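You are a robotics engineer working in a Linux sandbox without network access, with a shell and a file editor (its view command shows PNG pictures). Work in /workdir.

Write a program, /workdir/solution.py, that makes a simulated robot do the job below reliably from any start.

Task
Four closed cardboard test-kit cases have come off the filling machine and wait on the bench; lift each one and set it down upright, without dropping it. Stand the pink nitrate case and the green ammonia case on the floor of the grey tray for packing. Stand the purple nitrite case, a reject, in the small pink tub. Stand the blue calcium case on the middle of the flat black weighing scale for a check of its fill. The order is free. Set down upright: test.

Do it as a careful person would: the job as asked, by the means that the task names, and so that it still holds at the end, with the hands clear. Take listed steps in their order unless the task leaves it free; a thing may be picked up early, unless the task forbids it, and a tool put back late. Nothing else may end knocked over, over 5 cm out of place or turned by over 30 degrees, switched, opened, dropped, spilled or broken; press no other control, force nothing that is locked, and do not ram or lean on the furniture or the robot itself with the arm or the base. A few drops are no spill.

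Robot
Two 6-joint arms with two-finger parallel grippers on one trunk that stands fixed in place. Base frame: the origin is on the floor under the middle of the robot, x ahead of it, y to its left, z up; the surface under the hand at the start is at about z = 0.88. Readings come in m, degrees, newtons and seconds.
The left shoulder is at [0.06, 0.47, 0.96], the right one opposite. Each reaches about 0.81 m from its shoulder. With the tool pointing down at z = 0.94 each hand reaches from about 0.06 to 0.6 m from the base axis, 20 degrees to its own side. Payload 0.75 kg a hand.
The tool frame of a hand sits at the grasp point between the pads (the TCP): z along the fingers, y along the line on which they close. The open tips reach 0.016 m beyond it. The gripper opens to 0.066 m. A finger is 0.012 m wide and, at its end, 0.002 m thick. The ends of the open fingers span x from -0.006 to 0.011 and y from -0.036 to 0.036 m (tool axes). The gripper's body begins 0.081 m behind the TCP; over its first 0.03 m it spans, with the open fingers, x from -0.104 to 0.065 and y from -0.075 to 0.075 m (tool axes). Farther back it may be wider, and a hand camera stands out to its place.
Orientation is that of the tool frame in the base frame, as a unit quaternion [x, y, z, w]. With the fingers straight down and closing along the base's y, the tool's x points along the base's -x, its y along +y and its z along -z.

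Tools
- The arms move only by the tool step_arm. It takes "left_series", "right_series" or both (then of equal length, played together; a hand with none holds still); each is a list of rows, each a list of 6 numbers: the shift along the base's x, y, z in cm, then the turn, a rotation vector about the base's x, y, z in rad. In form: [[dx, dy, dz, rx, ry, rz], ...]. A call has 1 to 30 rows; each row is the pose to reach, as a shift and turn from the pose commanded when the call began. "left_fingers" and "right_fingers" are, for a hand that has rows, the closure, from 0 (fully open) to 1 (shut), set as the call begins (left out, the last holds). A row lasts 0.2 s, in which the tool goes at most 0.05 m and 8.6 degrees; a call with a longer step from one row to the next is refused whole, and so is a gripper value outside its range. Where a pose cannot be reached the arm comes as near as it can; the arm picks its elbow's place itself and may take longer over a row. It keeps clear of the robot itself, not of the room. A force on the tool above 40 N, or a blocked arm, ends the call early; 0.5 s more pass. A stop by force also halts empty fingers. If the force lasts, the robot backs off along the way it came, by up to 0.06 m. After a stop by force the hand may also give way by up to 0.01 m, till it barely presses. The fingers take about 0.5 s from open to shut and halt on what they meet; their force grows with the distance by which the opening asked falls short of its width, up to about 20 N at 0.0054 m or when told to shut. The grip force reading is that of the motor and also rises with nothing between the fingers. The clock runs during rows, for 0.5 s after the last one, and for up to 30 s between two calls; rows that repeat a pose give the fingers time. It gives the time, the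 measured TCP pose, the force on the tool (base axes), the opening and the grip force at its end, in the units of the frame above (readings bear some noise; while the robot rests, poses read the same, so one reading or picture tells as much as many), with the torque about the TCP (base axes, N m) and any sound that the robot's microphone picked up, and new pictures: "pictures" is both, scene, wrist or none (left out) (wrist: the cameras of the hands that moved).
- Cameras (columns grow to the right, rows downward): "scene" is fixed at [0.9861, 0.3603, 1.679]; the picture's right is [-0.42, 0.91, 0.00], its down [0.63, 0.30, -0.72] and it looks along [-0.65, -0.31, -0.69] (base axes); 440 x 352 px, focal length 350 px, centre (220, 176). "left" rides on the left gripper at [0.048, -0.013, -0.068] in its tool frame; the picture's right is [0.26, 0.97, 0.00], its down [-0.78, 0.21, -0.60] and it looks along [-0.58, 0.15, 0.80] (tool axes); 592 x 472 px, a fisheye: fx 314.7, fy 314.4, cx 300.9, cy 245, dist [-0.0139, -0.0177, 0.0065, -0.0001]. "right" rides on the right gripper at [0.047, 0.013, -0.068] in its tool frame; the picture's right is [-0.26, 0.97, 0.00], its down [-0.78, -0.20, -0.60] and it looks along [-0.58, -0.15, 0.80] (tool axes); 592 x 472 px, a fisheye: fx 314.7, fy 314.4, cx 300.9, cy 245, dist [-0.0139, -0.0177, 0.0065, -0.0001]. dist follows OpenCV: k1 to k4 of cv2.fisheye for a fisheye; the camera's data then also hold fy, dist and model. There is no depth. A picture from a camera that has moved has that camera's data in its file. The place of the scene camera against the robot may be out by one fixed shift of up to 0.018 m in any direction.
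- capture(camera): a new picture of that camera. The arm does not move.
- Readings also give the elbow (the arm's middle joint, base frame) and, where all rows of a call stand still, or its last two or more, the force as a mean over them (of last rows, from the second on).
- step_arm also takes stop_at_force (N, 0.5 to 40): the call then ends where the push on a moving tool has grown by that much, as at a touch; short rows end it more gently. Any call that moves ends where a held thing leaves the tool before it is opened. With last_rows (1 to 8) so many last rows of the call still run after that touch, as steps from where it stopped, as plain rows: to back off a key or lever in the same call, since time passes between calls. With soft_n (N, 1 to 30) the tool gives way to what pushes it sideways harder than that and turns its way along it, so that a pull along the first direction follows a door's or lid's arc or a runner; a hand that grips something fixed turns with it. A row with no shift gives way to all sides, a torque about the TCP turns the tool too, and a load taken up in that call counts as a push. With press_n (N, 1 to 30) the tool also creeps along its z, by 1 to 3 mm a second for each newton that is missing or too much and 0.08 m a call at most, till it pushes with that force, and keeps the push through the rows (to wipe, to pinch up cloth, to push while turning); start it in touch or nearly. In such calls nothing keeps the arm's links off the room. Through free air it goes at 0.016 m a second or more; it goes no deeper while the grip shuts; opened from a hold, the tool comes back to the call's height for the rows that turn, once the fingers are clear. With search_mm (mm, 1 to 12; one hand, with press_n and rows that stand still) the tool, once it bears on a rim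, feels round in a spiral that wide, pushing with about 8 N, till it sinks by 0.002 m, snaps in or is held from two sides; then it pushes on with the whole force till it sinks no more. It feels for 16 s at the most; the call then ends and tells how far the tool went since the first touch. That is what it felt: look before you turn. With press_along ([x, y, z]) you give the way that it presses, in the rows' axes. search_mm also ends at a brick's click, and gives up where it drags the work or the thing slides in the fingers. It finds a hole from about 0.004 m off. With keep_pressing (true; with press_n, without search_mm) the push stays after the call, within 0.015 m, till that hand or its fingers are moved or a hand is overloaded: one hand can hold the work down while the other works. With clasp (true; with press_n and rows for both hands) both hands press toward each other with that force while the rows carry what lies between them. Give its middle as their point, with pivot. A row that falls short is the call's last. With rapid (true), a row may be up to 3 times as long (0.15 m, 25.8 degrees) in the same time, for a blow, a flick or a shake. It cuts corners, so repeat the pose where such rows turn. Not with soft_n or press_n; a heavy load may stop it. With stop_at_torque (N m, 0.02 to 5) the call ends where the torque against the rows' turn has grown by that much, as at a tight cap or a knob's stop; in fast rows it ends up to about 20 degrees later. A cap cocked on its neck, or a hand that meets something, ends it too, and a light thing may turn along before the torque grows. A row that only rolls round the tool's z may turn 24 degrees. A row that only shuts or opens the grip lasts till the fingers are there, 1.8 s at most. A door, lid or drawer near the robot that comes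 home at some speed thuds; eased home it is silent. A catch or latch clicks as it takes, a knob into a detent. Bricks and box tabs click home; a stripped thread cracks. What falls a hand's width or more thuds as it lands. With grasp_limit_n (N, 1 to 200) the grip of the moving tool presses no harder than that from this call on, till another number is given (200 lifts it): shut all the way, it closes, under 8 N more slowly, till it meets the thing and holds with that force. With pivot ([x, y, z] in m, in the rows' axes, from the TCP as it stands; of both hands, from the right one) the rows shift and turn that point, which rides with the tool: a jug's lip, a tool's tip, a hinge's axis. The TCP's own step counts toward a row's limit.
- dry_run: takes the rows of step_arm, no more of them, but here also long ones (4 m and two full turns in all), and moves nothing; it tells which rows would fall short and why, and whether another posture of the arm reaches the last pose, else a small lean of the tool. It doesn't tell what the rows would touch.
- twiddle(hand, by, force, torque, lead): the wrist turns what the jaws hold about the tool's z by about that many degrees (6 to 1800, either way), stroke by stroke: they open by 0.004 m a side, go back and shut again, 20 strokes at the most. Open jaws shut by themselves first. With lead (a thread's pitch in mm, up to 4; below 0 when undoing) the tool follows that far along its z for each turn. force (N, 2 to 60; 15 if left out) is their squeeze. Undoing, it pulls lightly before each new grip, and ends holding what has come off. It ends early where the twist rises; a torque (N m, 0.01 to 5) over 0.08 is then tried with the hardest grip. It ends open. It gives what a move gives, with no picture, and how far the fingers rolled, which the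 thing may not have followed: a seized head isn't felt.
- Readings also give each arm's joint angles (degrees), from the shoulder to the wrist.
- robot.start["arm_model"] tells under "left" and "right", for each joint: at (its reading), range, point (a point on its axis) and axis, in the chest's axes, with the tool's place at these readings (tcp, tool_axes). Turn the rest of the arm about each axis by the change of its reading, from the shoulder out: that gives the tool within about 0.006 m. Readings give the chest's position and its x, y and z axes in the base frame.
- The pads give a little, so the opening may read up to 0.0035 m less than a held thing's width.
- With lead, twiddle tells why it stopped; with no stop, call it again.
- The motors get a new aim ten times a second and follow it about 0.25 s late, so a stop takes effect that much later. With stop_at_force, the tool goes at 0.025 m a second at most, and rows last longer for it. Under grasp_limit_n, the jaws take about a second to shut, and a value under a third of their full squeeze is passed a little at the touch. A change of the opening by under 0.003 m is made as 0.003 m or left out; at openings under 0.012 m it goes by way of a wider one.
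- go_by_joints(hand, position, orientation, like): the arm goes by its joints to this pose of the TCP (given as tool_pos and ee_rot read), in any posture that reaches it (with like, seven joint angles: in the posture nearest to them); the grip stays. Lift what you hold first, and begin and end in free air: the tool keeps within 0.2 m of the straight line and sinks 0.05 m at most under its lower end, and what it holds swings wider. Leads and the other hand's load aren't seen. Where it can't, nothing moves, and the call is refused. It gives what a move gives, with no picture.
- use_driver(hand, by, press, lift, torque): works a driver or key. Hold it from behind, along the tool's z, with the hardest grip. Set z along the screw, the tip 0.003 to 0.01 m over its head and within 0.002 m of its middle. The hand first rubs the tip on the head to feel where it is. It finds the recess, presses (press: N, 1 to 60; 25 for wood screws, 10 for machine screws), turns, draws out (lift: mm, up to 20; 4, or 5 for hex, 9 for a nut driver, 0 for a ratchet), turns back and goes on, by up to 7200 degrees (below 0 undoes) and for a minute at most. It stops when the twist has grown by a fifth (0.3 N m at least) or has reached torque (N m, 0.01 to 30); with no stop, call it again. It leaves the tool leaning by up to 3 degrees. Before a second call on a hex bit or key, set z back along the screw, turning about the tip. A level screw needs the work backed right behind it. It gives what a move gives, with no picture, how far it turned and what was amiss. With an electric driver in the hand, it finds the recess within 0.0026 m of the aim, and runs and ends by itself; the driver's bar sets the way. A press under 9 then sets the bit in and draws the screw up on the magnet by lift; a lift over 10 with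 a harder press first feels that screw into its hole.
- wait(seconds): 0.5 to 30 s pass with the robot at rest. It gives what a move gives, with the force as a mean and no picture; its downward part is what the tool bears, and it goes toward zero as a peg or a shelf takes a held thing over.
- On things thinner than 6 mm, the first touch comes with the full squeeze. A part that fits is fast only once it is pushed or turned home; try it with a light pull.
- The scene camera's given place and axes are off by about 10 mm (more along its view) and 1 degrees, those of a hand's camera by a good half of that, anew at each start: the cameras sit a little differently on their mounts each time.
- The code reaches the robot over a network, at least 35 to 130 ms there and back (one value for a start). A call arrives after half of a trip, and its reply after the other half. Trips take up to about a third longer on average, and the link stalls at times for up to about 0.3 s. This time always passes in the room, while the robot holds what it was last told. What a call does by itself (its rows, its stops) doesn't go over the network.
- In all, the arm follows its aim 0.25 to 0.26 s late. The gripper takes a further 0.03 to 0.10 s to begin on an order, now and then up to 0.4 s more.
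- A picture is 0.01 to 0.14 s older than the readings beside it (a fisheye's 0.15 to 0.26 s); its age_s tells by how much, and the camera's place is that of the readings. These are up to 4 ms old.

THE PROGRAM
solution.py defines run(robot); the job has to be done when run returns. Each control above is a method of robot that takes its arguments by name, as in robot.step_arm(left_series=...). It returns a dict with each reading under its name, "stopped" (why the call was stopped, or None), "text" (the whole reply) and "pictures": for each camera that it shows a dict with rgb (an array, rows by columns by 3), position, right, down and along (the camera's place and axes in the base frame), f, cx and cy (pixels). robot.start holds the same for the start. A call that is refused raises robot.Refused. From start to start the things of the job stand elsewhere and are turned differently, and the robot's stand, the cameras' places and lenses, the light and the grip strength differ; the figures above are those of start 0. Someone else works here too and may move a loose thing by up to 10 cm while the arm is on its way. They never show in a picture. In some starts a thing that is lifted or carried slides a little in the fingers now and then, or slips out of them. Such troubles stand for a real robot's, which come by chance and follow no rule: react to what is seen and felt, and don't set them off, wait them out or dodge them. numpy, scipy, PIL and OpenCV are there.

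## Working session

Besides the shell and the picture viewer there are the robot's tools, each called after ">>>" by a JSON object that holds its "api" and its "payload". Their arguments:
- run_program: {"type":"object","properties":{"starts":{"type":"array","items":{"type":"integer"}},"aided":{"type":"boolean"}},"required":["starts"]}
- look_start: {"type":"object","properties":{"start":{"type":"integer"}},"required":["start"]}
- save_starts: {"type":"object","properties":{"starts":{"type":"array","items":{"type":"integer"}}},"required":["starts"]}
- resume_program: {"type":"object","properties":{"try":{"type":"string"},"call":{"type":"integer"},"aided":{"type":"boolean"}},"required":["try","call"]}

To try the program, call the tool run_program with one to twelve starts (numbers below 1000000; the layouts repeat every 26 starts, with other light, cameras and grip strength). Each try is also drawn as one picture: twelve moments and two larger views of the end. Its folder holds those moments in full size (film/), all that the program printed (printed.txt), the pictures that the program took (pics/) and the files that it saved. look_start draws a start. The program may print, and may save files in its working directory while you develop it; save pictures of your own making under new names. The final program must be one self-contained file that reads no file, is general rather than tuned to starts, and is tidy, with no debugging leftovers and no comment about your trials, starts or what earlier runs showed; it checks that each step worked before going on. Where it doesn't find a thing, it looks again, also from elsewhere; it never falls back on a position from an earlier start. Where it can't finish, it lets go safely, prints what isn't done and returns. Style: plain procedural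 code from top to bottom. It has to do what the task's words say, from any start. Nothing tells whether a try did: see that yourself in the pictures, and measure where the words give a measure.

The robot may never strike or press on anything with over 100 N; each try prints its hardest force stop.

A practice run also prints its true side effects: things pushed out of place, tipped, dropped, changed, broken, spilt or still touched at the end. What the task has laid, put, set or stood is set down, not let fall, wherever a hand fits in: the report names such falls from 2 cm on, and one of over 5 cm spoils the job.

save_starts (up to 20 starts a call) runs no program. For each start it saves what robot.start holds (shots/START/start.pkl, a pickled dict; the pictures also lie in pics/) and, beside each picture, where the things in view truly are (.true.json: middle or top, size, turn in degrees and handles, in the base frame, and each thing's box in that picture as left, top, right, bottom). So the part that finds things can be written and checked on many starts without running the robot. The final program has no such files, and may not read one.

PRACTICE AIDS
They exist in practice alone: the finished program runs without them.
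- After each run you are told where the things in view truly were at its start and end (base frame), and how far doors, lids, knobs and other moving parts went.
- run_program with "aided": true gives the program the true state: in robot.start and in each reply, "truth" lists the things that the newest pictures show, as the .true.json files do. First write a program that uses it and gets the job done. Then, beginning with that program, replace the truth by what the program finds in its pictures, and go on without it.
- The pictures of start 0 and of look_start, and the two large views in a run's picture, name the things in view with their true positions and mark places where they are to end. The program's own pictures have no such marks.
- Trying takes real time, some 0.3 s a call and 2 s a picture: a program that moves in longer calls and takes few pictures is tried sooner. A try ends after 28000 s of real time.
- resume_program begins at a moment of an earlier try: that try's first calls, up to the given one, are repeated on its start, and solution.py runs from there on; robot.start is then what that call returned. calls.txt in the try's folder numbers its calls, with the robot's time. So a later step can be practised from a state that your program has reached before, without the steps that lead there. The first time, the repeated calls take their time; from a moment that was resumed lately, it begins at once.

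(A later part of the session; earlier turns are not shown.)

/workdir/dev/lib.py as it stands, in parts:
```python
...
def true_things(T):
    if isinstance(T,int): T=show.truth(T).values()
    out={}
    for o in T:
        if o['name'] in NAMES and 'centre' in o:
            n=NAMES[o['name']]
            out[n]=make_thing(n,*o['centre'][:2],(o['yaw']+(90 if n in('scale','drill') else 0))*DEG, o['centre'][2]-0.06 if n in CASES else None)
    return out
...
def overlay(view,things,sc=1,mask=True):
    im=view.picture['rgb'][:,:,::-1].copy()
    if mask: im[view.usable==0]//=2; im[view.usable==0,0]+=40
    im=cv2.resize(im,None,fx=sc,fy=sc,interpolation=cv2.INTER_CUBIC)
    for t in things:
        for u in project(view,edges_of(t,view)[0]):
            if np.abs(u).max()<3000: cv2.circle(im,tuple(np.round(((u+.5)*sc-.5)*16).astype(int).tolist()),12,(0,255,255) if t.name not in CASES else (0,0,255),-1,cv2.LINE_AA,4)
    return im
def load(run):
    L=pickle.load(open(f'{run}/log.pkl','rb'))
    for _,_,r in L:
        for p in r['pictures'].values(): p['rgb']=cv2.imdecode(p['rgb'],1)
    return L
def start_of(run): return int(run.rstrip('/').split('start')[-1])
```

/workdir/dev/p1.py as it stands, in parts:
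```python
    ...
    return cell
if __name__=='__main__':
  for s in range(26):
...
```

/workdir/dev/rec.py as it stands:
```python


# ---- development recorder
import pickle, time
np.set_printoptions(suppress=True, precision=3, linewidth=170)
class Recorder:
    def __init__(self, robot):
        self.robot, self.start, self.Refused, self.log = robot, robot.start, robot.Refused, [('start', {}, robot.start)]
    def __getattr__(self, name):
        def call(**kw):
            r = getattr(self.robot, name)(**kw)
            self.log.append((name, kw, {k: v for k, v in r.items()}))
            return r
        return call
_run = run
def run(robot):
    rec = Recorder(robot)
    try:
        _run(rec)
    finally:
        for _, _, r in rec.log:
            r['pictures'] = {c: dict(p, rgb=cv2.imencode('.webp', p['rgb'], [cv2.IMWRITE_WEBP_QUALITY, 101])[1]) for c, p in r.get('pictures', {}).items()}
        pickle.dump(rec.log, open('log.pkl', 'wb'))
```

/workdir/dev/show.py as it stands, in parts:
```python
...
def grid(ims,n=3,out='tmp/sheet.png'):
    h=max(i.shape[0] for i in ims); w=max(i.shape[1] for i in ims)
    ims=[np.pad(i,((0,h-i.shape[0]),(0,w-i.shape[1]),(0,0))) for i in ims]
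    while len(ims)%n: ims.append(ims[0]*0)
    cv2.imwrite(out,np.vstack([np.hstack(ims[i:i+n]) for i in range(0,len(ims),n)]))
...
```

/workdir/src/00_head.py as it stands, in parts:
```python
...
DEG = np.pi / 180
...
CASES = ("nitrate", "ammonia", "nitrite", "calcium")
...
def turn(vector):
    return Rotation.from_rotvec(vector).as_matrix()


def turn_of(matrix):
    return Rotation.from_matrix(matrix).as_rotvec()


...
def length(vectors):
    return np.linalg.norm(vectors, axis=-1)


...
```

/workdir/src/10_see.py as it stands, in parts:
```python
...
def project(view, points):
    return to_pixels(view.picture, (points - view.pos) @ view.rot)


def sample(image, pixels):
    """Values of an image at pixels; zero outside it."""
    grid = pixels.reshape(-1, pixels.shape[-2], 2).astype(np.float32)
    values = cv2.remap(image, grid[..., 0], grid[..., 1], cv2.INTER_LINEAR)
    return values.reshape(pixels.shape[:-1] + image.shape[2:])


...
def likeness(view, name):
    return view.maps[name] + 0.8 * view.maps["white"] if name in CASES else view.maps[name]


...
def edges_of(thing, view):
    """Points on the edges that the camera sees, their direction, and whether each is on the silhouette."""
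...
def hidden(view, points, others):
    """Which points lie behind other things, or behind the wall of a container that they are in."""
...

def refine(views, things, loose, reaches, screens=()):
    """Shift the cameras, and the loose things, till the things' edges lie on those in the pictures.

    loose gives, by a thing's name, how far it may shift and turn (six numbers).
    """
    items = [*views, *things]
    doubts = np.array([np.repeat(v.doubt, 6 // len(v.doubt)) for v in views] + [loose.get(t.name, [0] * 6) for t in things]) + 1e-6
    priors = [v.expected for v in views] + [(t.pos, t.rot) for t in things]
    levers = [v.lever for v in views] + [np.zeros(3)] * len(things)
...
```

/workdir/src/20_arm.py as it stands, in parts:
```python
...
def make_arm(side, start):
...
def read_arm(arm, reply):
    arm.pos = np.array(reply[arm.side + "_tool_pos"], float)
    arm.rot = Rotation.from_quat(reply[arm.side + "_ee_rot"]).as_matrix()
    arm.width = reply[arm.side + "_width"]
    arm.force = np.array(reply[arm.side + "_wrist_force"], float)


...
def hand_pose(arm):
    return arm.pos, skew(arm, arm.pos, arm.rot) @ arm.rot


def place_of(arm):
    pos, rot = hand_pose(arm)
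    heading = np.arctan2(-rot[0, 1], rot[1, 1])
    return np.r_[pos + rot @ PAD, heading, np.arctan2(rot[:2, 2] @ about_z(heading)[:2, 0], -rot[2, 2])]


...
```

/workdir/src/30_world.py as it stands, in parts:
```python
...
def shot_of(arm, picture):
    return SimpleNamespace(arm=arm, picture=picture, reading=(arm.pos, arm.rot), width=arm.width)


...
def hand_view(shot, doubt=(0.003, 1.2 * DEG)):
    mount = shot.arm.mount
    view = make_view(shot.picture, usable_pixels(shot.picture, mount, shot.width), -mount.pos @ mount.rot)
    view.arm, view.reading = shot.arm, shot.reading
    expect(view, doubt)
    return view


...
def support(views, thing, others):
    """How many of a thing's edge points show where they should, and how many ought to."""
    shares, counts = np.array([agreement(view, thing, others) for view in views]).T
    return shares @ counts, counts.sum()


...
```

>>> {"api": "run_program", "payload": {"starts": [0,1,2], "aided": true}}

```text
start 0: the program crashed; ended at 219 s after 131 calls; force stops 0; side effects: none; picture: runs/005_start0/film.png
truly, at the start (base frame, m): nitrate test kit middle [0.338, -0.251, 0.94], turned 117.0 degrees; grey tray top [0.388, -0.024, 0.883], turned -98.0 degrees; ammonia test kit middle [0.294, 0.249, 0.94], turned 170.0 degrees; nitrite test kit middle [0.329, 0.466, 0.94], turned 81.0 degrees; pink tub top [0.462, 0.285, 0.883], turned -11.0 degrees; calcium test kit middle [0.544, -0.343, 0.94], turned -102.0 degrees; bench scale pan top [0.622, 0.0, 0.898], turned 90.0 degrees; grey tray middle [0.388, -0.024, 0.93], turned -98.0 degrees; pink tub middle [0.462, 0.285, 0.92], turned -11.0 degrees; drill driver direction switch middle [0.622, 0.288, 1.044], slid to -0.005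 (shut -0.005, open 0.005); pencil middle [0.53, -0.17, 0.884], turned 95.0 degrees; drill driver middle [0.628, 0.294, 1.02], turned -15.0 degrees; drill driver trigger middle [0.634, 0.314, 1.033], slid to -0.0 (shut 0.0, open 0.008); assembly bench second drawer middle [0.445, 0.245, 0.768], slid to 0.0 (shut 0.0, open 0.34); drill battery middle [0.633, 0.312, 0.905], turned -15.0 degrees; drill driver chuck middle [0.652, 0.382, 1.08], turned to 0.0 degrees (shut 0.0, open 360.0)
truly, at the end (base frame, m): nitrate test kit middle [0.379, -0.08, 0.944], turned -12.0 degrees; grey tray top [0.388, -0.024, 0.883], turned -98.0 degrees; ammonia test kit middle [0.391, 0.035, 0.944], turned 165.0 degrees; nitrite test kit middle [0.329, 0.466, 0.94], turned 81.0 degrees; pink tub top [0.462, 0.285, 0.883], turned -11.0 degrees; calcium test kit middle [0.595, -0.011, 0.958], turned -130.0 degrees; bench scale pan top [0.622, 0.0, 0.898], turned 90.0 degrees; drill driver chuck middle [0.652, 0.382, 1.08], turned to 0.0 degrees (shut 0.0, open 360.0); pink tub middle [0.462, 0.285, 0.92], turned -11.0 degrees; drill driver middle [0.628, 0.294, 1.02], turned -15.0 degrees; spare drill battery middle [0.62, 0.48, 0.905], turned 100.0 degrees; short leg block middle [0.6, 0.63, 0.915], turned 98.0 degrees; drill driver battery release button middle [0.648, 0.366, 0.912], slid to -0.0 (shut 0.0, open 0.004); drill battery middle [0.633, 0.312, 0.905], turned -15.0 degrees
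truly, parts that move: drill driver direction switch slides from -5 (shut) to 5 (open) mm: -5 at the start, -5 to -5 on the way, -5 at the end; drill driver trigger slides from 0 (shut) to 8 (open) mm: -0 at the start, -0 to -0 on the way, -0 at the end; assembly bench second drawer slides from 0 (shut) to 340 (open) mm: 0 at the start, 0 to 0 on the way, 0 at the end; drill driver chuck turns from 0 (shut) to 360 (open) degrees: 0 at the start, 0 to 0 on the way, 0 at the end; drill driver battery release button slides from 0 (shut) to 4 (open) mm: -0 at the start, -0 to -0 on the way, -0 at the end; assembly bench third drawer slides from 0 (shut) to 340 (open) mm: 0 at the start, 0 to 0 on the way, 0 at the end; hot glue gun trigger slides from 0 (shut) to 12 (open) mm: -0 at the start, -0 to -0 on the way, -0 at the end; hot glue gun power switch turns from -7 (shut) to 7 (open) degrees: -7 at the start, -7 to -7 on the way, -7 at the end
 1.000e+00 -1.400e+01 -6.289e+03 -1.600e+01] 1.9
 down 12.6/2.6 8.4/2.4 6.6/2.2 3.8/2.2 1.6/2.5 -2.8/2.9 -3.4/6.1 -3.5/8.2 -3.7/10.2 [ 1.000e+00 -1.000e+00 -4.000e+00 -6.277e+03  2.000e+01]
 eased [-0.000e+00 -3.000e+00 -1.000e+00 -6.282e+03  1.000e+01] [ -6.6 -10.4  -7.8]
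 opened [-0.000e+00 -2.000e+00 -1.000e+00 -6.276e+03  8.000e+00] [-1.5 -3.  -2.7]
ammonia left 0.5 [0.43633231 0.028      0.        ] [0.29324141 0.24980845 0.88       6.10419557] [0.39390447 0.03574456 0.883      5.99451914]
 corrected [-0.0009  0.0005 -0.0024 -0.0008  0.    ] [-0.1  0.1 -0. ]
 err [-2.000e+00  2.000e+00  8.000e+00 -6.284e+03  1.200e+01] 1.4
 err [-0.000e+00 -0.000e+00  1.000e+00 -6.285e+03  2.000e+00] 0.9
 closed 0.0445 11.9 [-2.5  3.5  0.5]
 lifted True 0.0445 [  2.8  -2.3 -10. ] [-1.000e+00  2.000e+00 -1.300e+01 -6.283e+03 -2.400e+01]
 carried True 0.0445 [-13.4  22.8 -16.6] [ 1.000e+00 -2.000e+00  5.000e+00 -6.284e+03  1.100e+01]
 err [-0.000e+00 -1.000e+00 -1.800e+01 -6.289e+03 -2.700e+01] 0.4
 down 18.2/2.7 13.2/1.9 9.5/2.6 7.4/1.4 3.2/2.3 -0.7/2.8 -0.8/4.5 -0.8/5.6 -1.1/8.1 [-0.000e+00  1.000e+00 -1.000e+00 -6.288e+03  2.400e+01]
 eased [-1.000e+00  2.000e+00  3.000e+00 -6.279e+03  1.700e+01] [-6.5  8.1 -7.4]
 opened [-1.000e+00  2.000e+00  3.000e+00 -6.282e+03  1.700e+01] [ 3.2 -5.3  0.2]
nitrite left 0.7 [0.34906585 0.028      0.        ] [0.32789079 0.46931751 0.88       1.39713699] [0.46312531 0.28529759 0.883      6.10121428]
Traceback (most recent call last):
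  File "solution.py", line 961, in run
    _run(rec)
    ~~~~^^^^^
  File "solution.py", line 887, in run
    go(cell, arm, drawn_back(grasp))
    ~~^^^^^^^^^^^^^^^^^^^^^^^^^^^^^^
  File "solution.py", line 849, in go
    return follow(cell, [(arm, route(arm, place_of(arm), place, height))], speed)
  File "solution.py", line 566, in follow
    reply = step(cell, **orders, **options)
  File "solution.py", line 551, in step
    reply = cell.robot.step_arm(**orders)
  File "solution.py", line 953, in call
    r = getattr(self.robot, name)(**kw)
Refused: row 1 steps farther than a row can; nothing moved

start 1: the program ran to its end; ended at 264 s after 163 calls; force stops 0; side effects: none; picture: runs/005_start1/film.png
truly, at the start (base frame, m): nitrate test kit middle [0.368, -0.274, 0.94], turned 91.0 degrees; grey tray top [0.4, 0.0, 0.883], turned 90.0 degrees; ammonia test kit middle [0.282, 0.223, 0.94], turned -48.0 degrees; nitrite test kit middle [0.299, 0.397, 0.94], turned -68.0 degrees; pink tub top [0.476, 0.256, 0.883], turned 180.0 degrees; calcium test kit middle [0.467, -0.286, 0.94], turned -137.0 degrees; bench scale pan top [0.622, 0.0, 0.898], turned 90.0 degrees; grey tray middle [0.4, 0.0, 0.93], turned 90.0 degrees; pink tub middle [0.476, 0.256, 0.92], turned 180.0 degrees; pencil middle [0.53, -0.17, 0.884], turned 95.0 degrees; drill driver direction switch middle [0.621, 0.288, 1.044], slid to -0.005 (shut -0.005, open 0.005); drill driver middle [0.628, 0.294, 1.02], turned -15.0 degrees; drill driver trigger middle [0.634, 0.315, 1.033], slid to -0.0 (shut 0.0, open 0.008); assembly bench second drawer middle [0.445, 0.245, 0.768], slid to 0.0 (shut 0.0, open 0.34); assembly bench third drawer middle [0.445, -0.245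, 0.768], slid to 0.0 (shut 0.0, open 0.34); drill battery middle [0.633, 0.312, 0.905], turned -15.0 degrees
truly, at the end (base frame, m): nitrate test kit middle [0.399, -0.064, 0.944], turned -180.0 degrees; grey tray top [0.4, 0.0, 0.883], turned 90.0 degrees; ammonia test kit middle [0.398, 0.061, 0.944], turned 0.0 degrees; nitrite test kit middle [0.481, 0.259, 0.944], turned 1.0 degrees; pink tub top [0.476, 0.256, 0.883], turned 180.0 degrees; calcium test kit middle [0.623, -0.008, 0.958], turned -120.0 degrees; pink tub middle [0.476, 0.256, 0.92], turned 180.0 degrees; drill driver direction switch middle [0.621, 0.288, 1.044], slid to -0.005 (shut -0.005, open 0.005); drill driver middle [0.628, 0.294, 1.02], turned -15.0 degrees; drill driver trigger middle [0.634, 0.315, 1.033], slid to -0.0 (shut 0.0, open 0.008); drill driver chuck middle [0.652, 0.382, 1.08], turned to 0.0 degrees (shut 0.0, open 360.0)
truly, parts that move: drill driver direction switch slides from -5 (shut) to 5 (open) mm: -5 at the start, -5 to -5 on the way, -5 at the end; drill driver trigger slides from 0 (shut) to 8 (open) mm: -0 at the start, -0 to -0 on the way, -0 at the end; assembly bench second drawer slides from 0 (shut) to 340 (open) mm: 0 at the start, 0 to 0 on the way, 0 at the end; assembly bench third drawer slides from 0 (shut) to 340 (open) mm: 0 at the start, 0 to 0 on the way, 0 at the end; drill driver chuck turns from 0 (shut) to 360 (open) degrees: 0 at the start, 0 to 0 on the way, 0 at the end; bench scale tare button slides from 0 (shut) to 2 (open) mm: -0 at the start, -0 to -0 on the way, -0 at the end; assembly bench first drawer slides from 0 (shut) to 340 (open) mm: 0 at the start, 0 to 0 on the way, 0 at the end; drill driver battery release button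 slides from 0 (shut) to 4 (open) mm: -0 at the start, -0 to -0 on the way, -0 at the end
00e+00 -1.000e+00 -6.000e+00 -6.283e+03  4.000e+00] [-4.2  6.6 -0.3]
nitrite left 0.6 [0.43633231 0.028      0.        ] [0.30343241 0.40003525 0.88       5.08837735] [ 0.4825398   0.25668731  0.883      -0.00437208]
 corrected [-0.0067 -0.0009 -0.0072 -0.0075  0.    ] [ 0.6  0.2 -0.5]
 err [-1.00e+00  1.00e+00  0.00e+00 -6.28e+03 -2.00e+00] 1.4
 err [-1.000e+00 -0.000e+00  5.000e+00 -6.293e+03  7.000e+00] 1.2
 closed 0.0448 7.1 [-1.2  1.   7.3]
 lifted True 0.0448 [  3.7  -2.1 -10.8] [-2.000e+00 -1.000e+00 -1.000e+01 -6.291e+03 -6.000e+00]
 carried True 0.0448 [-14.3  11.6 -13. ] [ 3.  0.  3.  2. -2.]
 err [-7.  3.  9. -7. 10.] 0.4
 down 17.1/3.0 14.1/4.6 10.8/5.8 7.1/5.5 3.3/5.1 -0.6/5.0 -3.1/7.6 -3.4/10.0 -5.1/12.4 [ 5. -1. -5. -1. 27.]
 eased [ 2.  1. -5.  6. 14.] [-10.2   6.3  -1.6]
 opened [ 2.  1. -6.  6. 10.] [-6.1  3.3 -0.9]
nitrate right 1.0 [0.43633231 0.028      0.        ] [ 0.36666494 -0.2742159   0.88        4.7226649 ] [ 0.40090418 -0.0602469   0.883       6.27890073]
 corrected [ 0.0018  0.0005 -0.0015  0.      0.    ] [-0.4 -0.2  0.2]
 err [-0.00e+00  0.00e+00  0.00e+00 -6.28e+03 -1.00e+00] 0.3
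 err [-2.000e+00 -1.000e+00  2.000e+00 -6.284e+03 -5.000e+00] 2.8
 closed 0.0445 25.9 [-4.8 -4.2 -0.1]
 lifted True 0.0445 [-7.5 -7.5 -7.9] [ 0.000e+00  1.000e+00 -6.000e+00 -6.281e+03  7.000e+00]
 carried True 0.0445 [-10.4 -16.6  -9.4] [ 0.000e+00  1.000e+00  1.000e+00 -6.275e+03 -1.200e+01]
 err [-0.000e+00  1.000e+00 -1.500e+01 -6.282e+03 -1.400e+01] 1.5
 down 17.8/3.3 14.9/2.7 12.8/2.8 9.9/2.7 4.4/2.4 2.4/4.4 2.2/7.1 2.2/9.5 2.1/10.3 [ 0.000e+00 -0.000e+00  2.000e+00 -6.277e+03  2.200e+01]
 eased [-2.000e+00 -2.000e+00  3.000e+00 -6.283e+03  1.300e+01] [ -6.3 -10.7  -8.7]
 opened [-2.000e+00 -2.000e+00  4.000e+00 -6.285e+03  1.300e+01] [-3.6 -5.9 -6.1]
calcium right 1.4 [1.04719755 0.028      0.        ] [ 0.4667414  -0.28741815  0.88        0.71990765] [ 0.62318982 -0.00105289  0.898       1.02573938]
 corrected [ 0.0008  0.0042 -0.0022  0.0164  0.    ] [ 0.9  0.5 -0.3]
 err [ -2.   0.  -6.   2. -11.] 2.0
 err [-2. -2.  7.  0. 21.] 0.8
 closed 0.0445 26.0 [-12.2  -3.8  -0.7]
 lifted True 0.0445 [  1.1   0.  -10.9] [  1.   1. -17.   0. -30.]
 carried True 0.0445 [6.5 3.8 5.3] [ 4.  0.  9. -2. 20.]
 err [ -0.   1. -18.  -2. -23.] 3.8
 down 22.7/-1.8 17.9/2.0 10.1/1.2 7.6/0.5 3.1/0.2 -2.2/-0.4 -2.1/1.3 -2.6/2.7 -2.2/1.8 [-1. -1. -2. -3. 16.]
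 eased [-1. -1.  3. -4.  6.] [-6.4 -3.  -6.2]
 opened [-1. -1.  4. -3. 12.] [13.2  8.4  0.1]
.
.
.
.
.
.

start 2: the program ran to its end; ended at 257 s after 149 calls; force stops 1, the hardest at 42 N; side effects: none; picture: runs/005_start2/film.png
truly, at the start (base frame, m): nitrate test kit middle [0.365, -0.257, 0.94], turned 173.0 degrees; grey tray top [0.336, -0.013, 0.883], turned 90.0 degrees; ammonia test kit middle [0.276, 0.263, 0.94], turned 100.0 degrees; nitrite test kit middle [0.273, 0.412, 0.94], turned 88.0 degrees; pink tub top [0.447, 0.261, 0.883], turned -10.0 degrees; calcium test kit middle [0.459, -0.372, 0.94], turned 151.0 degrees; bench scale pan top [0.622, 0.0, 0.898], turned 90.0 degrees; grey tray middle [0.336, -0.013, 0.93], turned 90.0 degrees; pink tub middle [0.447, 0.261, 0.92], turned -10.0 degrees; pencil middle [0.53, -0.17, 0.884], turned 95.0 degrees; assembly bench second drawer middle [0.445, 0.245, 0.768], slid to 0.0 (shut 0.0, open 0.34); drill driver direction switch middle [0.622, 0.288, 1.044], slid to -0.005 (shut -0.005, open 0.005); drill driver middle [0.628, 0.294, 1.02], turned -15.0 degrees; assembly bench third drawer middle [0.445, -0.245, 0.768], slid to 0.0 (shut 0.0, open 0.34); drill driver trigger middle [0.634, 0.314, 1.033], slid to -0.0 (shut 0.0, open 0.008); bench scale middle [0.64, 0.0, 0.889], turned 90.0 degrees
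truly, at the end (base frame, m): nitrate test kit middle [0.333, -0.073, 0.944], turned -179.0 degrees; ammonia test kit middle [0.335, 0.055, 0.944], turned -180.0 degrees; nitrite test kit middle [0.443, 0.263, 0.944], turned 170.0 degrees; calcium test kit middle [0.456, -0.364, 0.94], turned 153.0 degrees; bench scale pan top [0.622, 0.0, 0.898], turned 90.0 degrees; pink tub middle [0.447, 0.261, 0.92], turned -10.0 degrees; drill driver direction switch middle [0.622, 0.288, 1.044], slid to -0.005 (shut -0.005, open 0.005); drill driver chuck middle [0.652, 0.382, 1.08], turned to 0.0 degrees (shut 0.0, open 360.0); drill driver middle [0.628, 0.294, 1.02], turned -15.0 degrees; drill driver trigger middle [0.634, 0.314, 1.033], slid to -0.0 (shut 0.0, open 0.008)
truly, parts that move: assembly bench second drawer slides from 0 (shut) to 340 (open) mm: 0 at the start, 0 to 0 on the way, 0 at the end; drill driver direction switch slides from -5 (shut) to 5 (open) mm: -5 at the start, -5 to -5 on the way, -5 at the end; assembly bench third drawer slides from 0 (shut) to 340 (open) mm: 0 at the start, 0 to 0 on the way, 0 at the end; drill driver trigger slides from 0 (shut) to 8 (open) mm: -0 at the start, -0 to -0 on the way, -0 at the end; drill driver chuck turns from 0 (shut) to 360 (open) degrees: 0 at the start, 0 to 0 on the way, 0 at the end; bench scale tare button slides from 0 (shut) to 2 (open) mm: -0 at the start, -0 to -0 on the way, -0 at the end; spare ball valve handle turns from 0 (shut) to 90 (open) degrees: 0 at the start, 0 to 0 on the way, 0 at the end; moisture meter power switch turns from -7 (shut) to 7 (open) degrees: -7 at the start, -7 to -7 on the way, -7 at the end
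.   ]
 corrected [-0.0026 -0.0001  0.0003  0.0155  0.    ] [ 0.   0.1 -0.1]
 err [ 0.00e+00  2.00e+00 -1.00e+00 -6.28e+03 -2.00e+00] 1.9
 err [ 7.000e+00 -3.000e+00  2.100e+01 -6.288e+03  3.800e+01] 21.4
 closed 0.0 16.8 [-0.3  0.  18.1]
 lifted True 0.0 [-0.2 -6.   5.4] [ 1.000e+00 -2.000e+00 -9.000e+00 -6.284e+03  4.000e+00]
 carried True 0.0 [-28.2 -22.6  -8.5] [ 0.  2. -0.  2. -1.]
ammonia left 0.5 [0.26179939 0.028      0.        ] [0.27183978 0.26066785 0.88       4.88682074] [0.33121156 0.04562334 0.883      6.29182255]
review calcium 32 62.0 -> 40 63.0 [ 0.006  0.022 -0.   ]
 corrected [ 0.002  -0.0021  0.0022  0.0137  0.    ] [0.3 0.1 0.1]
 err [-1.000e+00  0.000e+00  6.000e+00 -6.284e+03  1.800e+01] 1.7
 err [ 0.000e+00  0.000e+00  2.000e+00 -6.281e+03 -0.000e+00] 0.8
 closed 0.0447 10.7 [ 5.7 -0.9 10.3]
 lifted True 0.0447 [ -1.    0.6 -10.5] [   -0.    -0.   -11. -6288.   -21.]
 carried True 0.0447 [ -7.8  16.3 -11.6] [-0.00e+00 -0.00e+00 -0.00e+00 -6.28e+03  3.00e+00]
 err [-1.000e+00 -1.000e+00 -1.400e+01 -6.289e+03 -1.900e+01] 2.9
 down 19.4/4.2 15.5/4.1 11.4/4.6 6.9/1.3 2.9/3.8 -0.5/4.5 -2.3/6.3 -2.5/10.2 -2.7/10.6 [-1.000e+00  1.000e+00 -3.000e+00 -6.291e+03  1.300e+01]
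 eased [-3.000e+00  4.000e+00 -3.000e+00 -6.287e+03  7.000e+00] [-4.4  9.6 -9.4]
 opened [-2.000e+00  4.000e+00  0.000e+00 -6.285e+03  7.000e+00] [-4.7  9.4 -6.7]
nitrite left 0.6 [0.34906585 0.028      0.        ] [0.26710123 0.411118   0.88       4.65848511] [0.44445957 0.25931478 0.883      6.11884809]
review calcium 30 56.0 -> 43 55.0 [ 0.004  0.027 -0.   ]
moved ['calcium']
nitrite left 0.6 [0.34906585 0.028      0.        ] [0.27112228 0.41140354 0.88       4.6686768 ] [0.44418958 0.25921696 0.883      6.11719907]
 corrected [0.0035 0.0002 0.0008 0.0034 0.    ] [0.4 0.  0.6]
 err [-2.000e+00  0.000e+00  3.000e+00 -6.285e+03 -4.000e+00] 1.5
 err [ 2.000e+00 -0.000e+00  2.000e+00 -6.284e+03  7.000e+00] 1.7
 closed 0.0447 6.4 [0.1 0.3 6.2]
 lifted True 0.0447 [  1.1  -1.5 -11.4] [-2.000e+00 -0.000e+00 -1.000e+01 -6.283e+03  6.000e+00]
 carried True 0.0447 [-14.2  10.2 -14.3] [-0.000e+00 -1.000e+00  0.000e+00 -6.286e+03 -0.000e+00]
 err [ 1.000e+00 -0.000e+00  4.000e+00 -6.278e+03 -2.000e+00] 0.3
 down 12.9/5.6 11.8/5.8 8.0/7.3 3.7/6.2 0.7/9.2 -1.0/12.2 -1.8/14.0 -3.7/14.9 -6.7/15.4 [ 2.000e+00 -1.000e+00 -7.000e+00 -6.299e+03  2.700e+01]
 eased [   -0.     0.    -8. -6293.     8.] [-7.3  4.5 -2.4]
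 opened [   -0.     0.    -8. -6293.     8.] [-3.9  2.8 -1.9]
.
.
.
.
.
.
```

```bash
cd /workdir && sed -i 's/^import pickle, time$/import pickle, time\nnp.set_printoptions(suppress=True, precision=3, linewidth=170)/' dev/rec.py && head -14 runs/005_start0/printed.txt | cut -c1-200; echo; head -12 runs/005_start2/printed.txt | cut -c1-200
cat > dev/l1.py <<'EOF'
from lib import *
def loadt(run):
    L=pickle.load(open(f'{run}/log.pkl','rb'))
    for _,_,r in L:
        for p in r.get('pictures',{}).values(): p['rgb']=cv2.imdecode(p['rgb'],1)
    return L
def tagged(run):
    L=loadt(run); st=L[0][2]
    cell=SimpleNamespace(arms=[make_arm(s,st) for s in('left','right')])
    for i,(n,kw,r) in enumerate(L):
        if n=='tag':
            r=L[i+1][2]
            for a in cell.arms: read_arm(a,r)
            arm=[a for a in cell.arms if a.side==kw['side']][0]
            arm.offsets,arm.mount,cell.scene,cell.things=kw['offsets'],kw['mount'],kw['scene'],kw['things']
            yield kw['tag'],kw['plan'],cell,arm,r
if __name__=='__main__':
    ims=[]
    for tag,plan,cell,arm,r in tagged(sys.argv[1]):
        if plan['name']==sys.argv[2]:
            v=hand_view(shot_of(arm,r['pictures'][arm.side]))
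            T=true_things(r['truth'])
            o=[o for o in r['truth'] if o['name'].startswith(plan['name'])]
            print(tag,place_of(arm),o and (o[0]['centre'],o[0]['yaw'],o[0]['tilt']))
            im=overlay(v,cell.things.values()); cv2.putText(im,tag,(10,30),0,1,(255,255,255),2); ims.append(im)
    grid(ims,3)
EOF
python3 dev/l1.py runs/005_start2 calcium
```

```text
calcium right 0.9 [0.95993109 0.028      0.        ] [ 0.54012715 -0.34579837  0.88        1.35167484] [ 0.61552927 -0.00213135  0.898       0.86138926]
review calcium 38 148.0 -> 108 185.0 [0.018 0.012 0.   ]
review scale 75 157.0 -> 92 156.0 [ 0.009  0.    -0.   ]
moved ['calcium']
calcium right 0.9 [0.95993109 0.028      0.        ] [ 0.55845757 -0.3338399   0.88        1.42502737] [ 0.61593218 -0.00211383  0.898       0.87470186]
review nitrate 47 88.0 -> 69 88.0 [-0.002 -0.002  0.   ]
review calcium 78 150.0 -> 92 171.0 [-0.015 -0.017  0.   ]
review scale 75 156.0 -> 86 156.0 [0.003 0.    0.   ]
 corrected [-0.0016  0.0025  0.0037 -0.0494  0.    ] [ 1.4  0.4 -0.1]
 err [ 2. -1. -6.  2. -4.] 1.3
 err [-2.  0. 18. -1.  1.] 1.6
 closed 0.0445 19.7 [-6.8  1.2  2.2]
 lifted True 0.0445 [-3.7  0.4 -7.8] [ -0.   1. -19.  -3.  -7.]
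 carried True 0.0445 [4.5 2.9 5.6] [ 2. -1. 13. -2. -4.]

nitrate right 0.5 [0.34906585 0.028      0.        ] [ 0.36241907 -0.25886497  0.88       -0.12269651] [ 0.3323593  -0.07554232  0.883       6.2861061 ]
 corrected [-0.0017  0.0005 -0.0056  0.0015  0.    ] [-0.1 -0.2 -0.5]
 err [1. 3. 6. 2. 6.] 2.3
 err [1. 2. 8. 3. 8.] 0.9
 closed 0.0444 22.7 [-3.6 -1.6  2.2]
 lifted True 0.0444 [-5.7 -2.5 -8.8] [ -1.  -2. -13.  -5. -21.]
 carried True 0.0444 [-12.2 -22.2 -19. ] [ 3.000e+00 -1.000e+00  5.000e+00 -6.285e+03  1.000e+01]
 err [ 1.000e+00 -1.000e+00 -1.000e+01 -6.289e+03 -8.000e+00] 1.9
 down 16.7/2.6 13.4/2.2 12.0/3.0 7.4/2.3 3.4/1.6 1.6/2.4 -2.1/3.1 -4.3/3.1 -6.2/8.0 [-0.000e+00 -1.000e+00 -6.000e+00 -6.268e+03  1.500e+01]
 eased [-1.000e+00 -3.000e+00 -5.000e+00 -6.269e+03  9.000e+00] [-3.8 -6.1 -9.6]
 opened [-1.000e+00 -2.000e+00 -2.000e+00 -6.271e+03  1.100e+01] [-0.5 -0.5 -4. ]
calcium right 0.8 [0.95993109 0.028      0.        ] [ 0.45779131 -0.37675243  0.88        5.75342812] [ 0.62023194 -0.00106787  0.898       0.69098158]
pre [ 0.402 -0.344  1.035 -0.532  0.96 ] ([0.459, -0.372, 0.94], 151.0, 0)
pre [ 0.413 -0.348  1.037 -0.938  0.96 ] ([0.459, -0.372, 0.94], 151.0, 0)
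around [ 0.455 -0.403  0.993 -0.924  0.999] ([0.459, -0.372, 0.94], 151.0, 0)
closed [ 0.453 -0.405  0.993 -0.92   0.996] ([0.464, -0.365, 0.94], 155.0, 0)
lifted [ 0.45  -0.403  0.993 -0.923  0.962] ([0.46, -0.365, 0.94], 154.0, 0)
lost [0.621 0.002 1.03  0.692 0.959] ([0.456, -0.364, 0.94], 153.0, 0)
```

View /workdir/tmp/sheet.png

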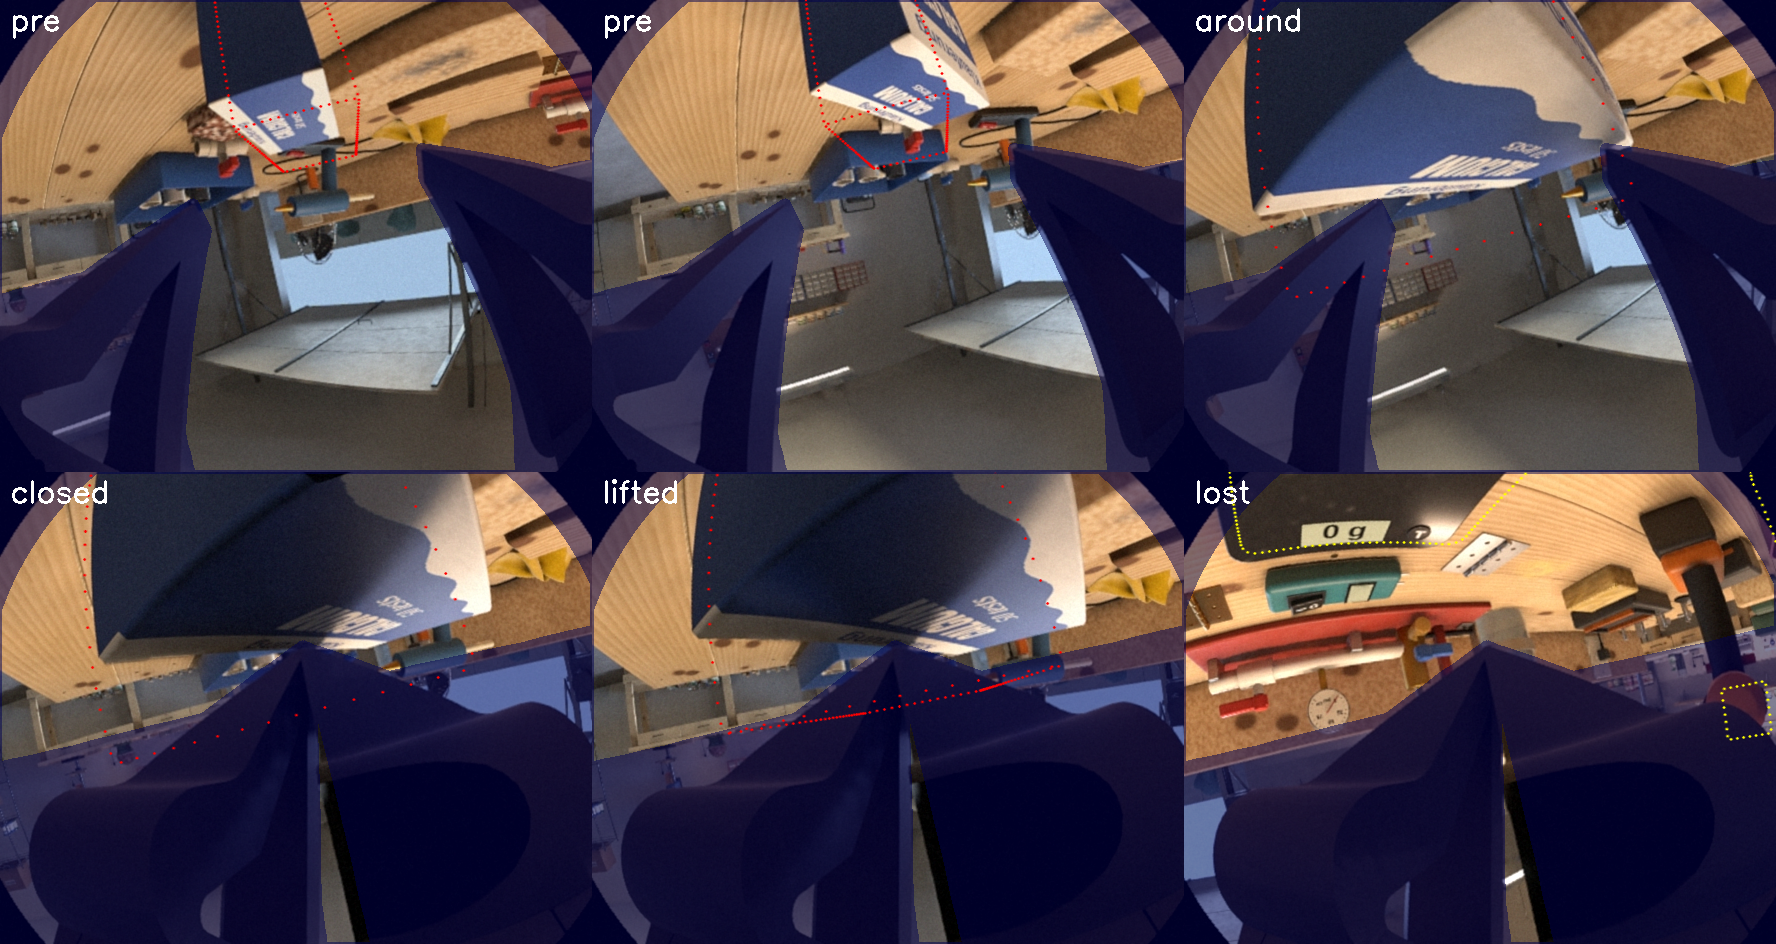

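```bash
cd /workdir && python3 - <<'EOF'
p='src/10_see.py'; s=open(p).read()
i=s.index('def refine')
s=s[:i]+'''def motions_over(*ranges):
    """All combinations of values for three shifts and three turns."""
    return np.stack(np.meshgrid(*ranges), -1).reshape(-1, 6)


def register(view, things, motions, screens=(), gap=8):
    """Move a camera by whichever of these motions best puts the things' colours inside their outlines."""
    pivot = view.pos + view.rot @ view.lever
    turns = turn(motions[:, 3:])
    score = np.zeros(len(motions))
    for thing in things:
        points, ways, outer = edges_of(thing, view)
        keep = outer & ~hidden(view, points, [t for t in (*things, *screens) if t is not thing])
        if keep.any():
            pixels, further = (project(view, (at[keep] - pivot - motions[:, None, :3]) @ turns + pivot)
                               for at in (points, points + 1e-4 * ways))
            normals = (further - pixels)[..., ::-1] * [-1, 1] / (length(further - pixels)[..., None] + 1e-12)
            image = cv2.GaussianBlur(np.dstack([likeness(view, thing.name), view.usable]), (0, 0), gap / 3)
            inside, outside = sample(image, pixels - gap * normals), sample(image, pixels + gap * normals)
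            score += ((inside[..., 0] - outside[..., 0]) * inside[..., 1] * outside[..., 1]).sum(1)
    best = score.argmax()
    view.rot = turns[best] @ view.rot
    view.pos = pivot + motions[best, :3] - view.rot @ view.lever


'''+s[i:]
open(p,'w').write(s)
EOF
cat > dev/l2.py <<'EOF'
from l1 import *
R=np.arange(-15,16,3)/1000
M=motions_over(R,R,R,[0],[0],[0])
ims=[];rows=[]
for run in sys.argv[1:]:
    for tag,plan,cell,arm,r in tagged(run):
        if tag in('pre','back','around'):
            v=hand_view(shot_of(arm,r['pictures'][arm.side]),(0.01,2*DEG))
            T=true_things(start_of(run)); T.update(true_things(r['truth'])); 
            if tag!='pre' or True:
                for n in CASES:
                    if n not in true_things(r['truth']): T.pop(n)
            dr=[T.pop('drill')] if 'drill' in T else []
            th=list(T.values()); t0=time.time()
            register(v,th,M,dr); t1=time.time()-t0
            refine([v],th,{},(14,8,4,4),dr)
            seen_rot=v.rot@arm.mount.rot.T; seen_pos=v.pos-seen_rot@arm.mount.pos
            pos,rot=hand_pose(arm)
            print(start_of(run),plan['name'][:7],tag,place_of(arm),'dp',np.round((seen_pos-pos)*1e3),'tool',np.round((seen_pos-pos)@rot*1e3),'dr',np.round(turn_of(seen_rot@rot.T)/DEG,1),np.round(support([v],T[plan['name']],th)),f'{t1:.2f}')
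            rows.append((run,arm.side,tag,arm.pos,arm.rot,seen_pos,seen_rot))
            if tag=='pre' or plan['name']=='calcium':
                im=overlay(v,th); cv2.putText(im,tag,(10,30),0,1,(255,255,255),2)
                l=likeness(v,plan['name']); im[-118:,:148]=cv2.resize(np.uint8(np.clip(l,0,1)*255),(148,118))[...,None]; ims.append(cv2.resize(im,None,fx=.75,fy=.75,interpolation=cv2.INTER_AREA))
grid(ims,5)
EOF
python3 dev/l2.py runs/005_start*
```

```text
0 calcium pre [ 0.527 -0.409  1.038  1.35   0.959] dp [-7.  5. -9.] tool [6. 8. 8.] dr [-0.6 -0.1 -0.5] [118. 153.] 0.10
0 calcium pre [ 0.549 -0.397  1.036  1.422  0.96 ] dp [-6.  5. -9.] tool [6. 7. 8.] dr [-0.6 -0.1 -0.5] [118. 118.] 0.10
0 calcium around [ 0.556 -0.33   0.975  1.375  0.962] dp [ -8.   6. -10.] tool [6. 9. 9.] dr [-0.9 -0.5 -0.6] [23. 23.] 0.10
0 calcium back [ 0.578 -0.048  1.054  0.873  0.958] dp [-8.  7. -2.] tool [ 1. 11.  2.] dr [-0.1 -0.7 -0. ] [108. 112.] 0.16
0 nitrate pre [ 0.345 -0.273  1.041  2.187  0.348] dp [-0. -2. -4.] tool [3. 1. 3.] dr [-0.2 -0.2  0.4] [146. 157.] 0.10
0 nitrate pre [ 0.346 -0.272  1.036  2.163  0.345] dp [-0. -2. -4.] tool [3. 1. 3.] dr [-0.2 -0.3  0.4] [148. 159.] 0.10
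0 nitrate around [ 0.334 -0.252  0.976  2.155  0.347] dp [-1. -2. -4.] tool [2. 2. 4.] dr [-0.2 -0.5  0.3] [133. 151.] 0.11
0 nitrate back [ 0.359 -0.078  1.029 -0.13   0.35 ] dp [1. 6. 4.] tool [-2.  6. -4.] dr [-0.3  0.4 -0.2] [158. 162.] 0.14
0 ammonia pre [ 0.264  0.255  1.035 -0.177  0.437] dp [ 2. -1.  3.] tool [-3. -1. -1.] dr [-0.   0.1  0. ] [139. 139.] 0.12
0 ammonia around [ 0.292  0.25   0.97  -0.181  0.438] dp [ 1. -2.  2.] tool [-2. -2. -1.] dr [0.3 0.1 0.2] [104. 116.] 0.12
0 ammonia back [ 0.367  0.043  1.032 -0.284  0.431] dp [ 0. -3.  1.] tool [-1. -3. -1.] dr [ 0.3 -0.1  0.6] [138. 141.] 0.17
1 ammonia pre [ 0.266  0.247  1.039 -0.853  0.443] dp [-4. -2.  3.] tool [-1. -5. -3.] dr [0.4 0.2 0. ] [142. 142.] 0.13
1 ammonia around [ 0.287  0.225  0.97  -0.858  0.44 ] dp [-3. -1.  3.] tool [-0. -3. -3.] dr [ 0.5 -0.   0.8] [109. 119.] 0.13
1 ammonia back [ 0.374  0.058  1.019 -0.009  0.415] dp [-4.  1. -2.] tool [4. 1. 0.] dr [ 0.7 -0.2  0.8] [151. 171.] 0.15
1 nitrite pre [ 0.293  0.428  1.037 -1.194  0.437] dp [ 2. -2.  8.] tool [-5.  1. -6.] dr [-0.5  0.1  0.7] [131. 136.] 0.09
1 nitrite around [ 0.296  0.398  0.964 -1.207  0.436] dp [ 3. -1.  5.] tool [-4.  2. -4.] dr [-0.6  0.2  0.7] [113. 120.] 0.08
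1 nitrite back [ 0.454  0.255  1.024 -0.008  0.403] dp [-3.  1.  0.] tool [ 3.  1. -1.] dr [0.3 1.  1.2] [158. 169.] 0.15
1 nitrate pre [ 0.366 -0.245  1.036 -1.562  0.436] dp [-0. -1.  1.] tool [-1. -0. -1.] dr [0.3 0.5 0.3] [152. 154.] 0.15
1 nitrate around [ 0.368 -0.274  0.973 -1.56   0.433] dp [-1. -1.  1.] tool [-1. -1. -0.] dr [0.2 0.2 0.7] [125. 133.] 0.16
1 nitrate back [ 0.374 -0.057  1.031 -0.002  0.432] dp [ 1. -2.  1.] tool [-1. -2. -0.] dr [-0.3 -0.2  0.7] [159. 159.] 0.15
1 calcium pre [ 0.418 -0.331  1.036  0.717  1.048] dp [-1. -3.  3.] tool [-1. -2. -3.] dr [-0.8 -0.4  0.7] [107. 108.] 0.10
1 calcium around [ 0.467 -0.283  0.971  0.74   1.047] dp [ 1. -3.  1.] tool [-0. -2. -2.] dr [-0.7 -0.6  1.2] [50. 50.] 0.08
1 calcium back [ 0.592 -0.053  1.056  1.028  1.05 ] dp [ 0. -3.  3.] tool [-1. -2. -4.] dr [-0.6 -1.1  0.7] [107. 108.] 0.17
2 nitrate pre [ 0.339 -0.255  1.038 -0.127  0.345] dp [6. 1. 6.] tool [-8.  2. -4.] dr [0.2 0.9 0.1] [136. 140.] 0.12
2 nitrate around [ 0.361 -0.259  0.966 -0.122  0.357] dp [5. 4. 5.] tool [-6.  4. -3.] dr [0.1 0.5 0.1] [109. 124.] 0.13
2 nitrate back [ 0.312 -0.075  1.035 -0.004  0.345] dp [4. 4. 6.] tool [-6.  4. -5.] dr [ 0.3  0.5 -0.1] [125. 139.] 0.14
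2 calcium pre [ 0.402 -0.344  1.035 -0.532  0.96 ] dp [ 6. 11. 15.] tool [-12.  13.  -9.] dr [ 0.9  0.5 -0.5] [101. 101.] 0.14
2 calcium pre [ 0.413 -0.348  1.037 -0.938  0.96 ] dp [ 6. 10. 15.] tool [-10.  11. -12.] dr [ 0.8  0.2 -0.2] [ 99. 115.] 0.14
2 calcium around [ 0.455 -0.403  0.993 -0.924  0.999] dp [ 5. -1.  0.] tool [-2.  3.  3.] dr [ 0.  -0.1 -0.1] [ 8. 15.] 0.12
2 ammonia pre [ 0.268  0.277  1.036 -1.399  0.258] dp [ 2.  5. -3.] tool [5. 3. 2.] dr [-0.4 -0.1 -0.2] [154. 160.] 0.15
2 ammonia around [ 0.274  0.259  0.974 -1.38   0.263] dp [ 2.  4. -3.] tool [4. 3. 2.] dr [-0.4  0.3  0. ] [117. 137.] 0.14
2 ammonia back [0.316 0.045 1.045 0.014 0.263] dp [7. 5. 1.] tool [-7.  5.  1.] dr [-0.   0.4  0.1] [178. 195.] 0.17
2 nitrite pre [ 0.267  0.435  1.036 -1.625  0.347] dp [-2.  1. -0.] tool [ 1. -2.  0.] dr [-0.4  0.3 -0.1] [145. 194.] 0.10
2 nitrite pre [ 0.271  0.435  1.037 -1.618  0.355] dp [-2.  1. -1.] tool [ 1. -2.  0.] dr [-0.4  0.1 -0.1] [132. 146.] 0.10
2 nitrite around [ 0.276  0.41   0.973 -1.613  0.353] dp [-2.  0. -3.] tool [ 1. -2.  2.] dr [-0.4 -0.1  0. ] [102. 123.] 0.09
2 nitrite back [ 0.422  0.264  1.024 -0.163  0.315] dp [ 3.  4. -1.] tool [-2.  4.  1.] dr [-0.3  0.5 -0.2] [154. 162.] 0.15
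```

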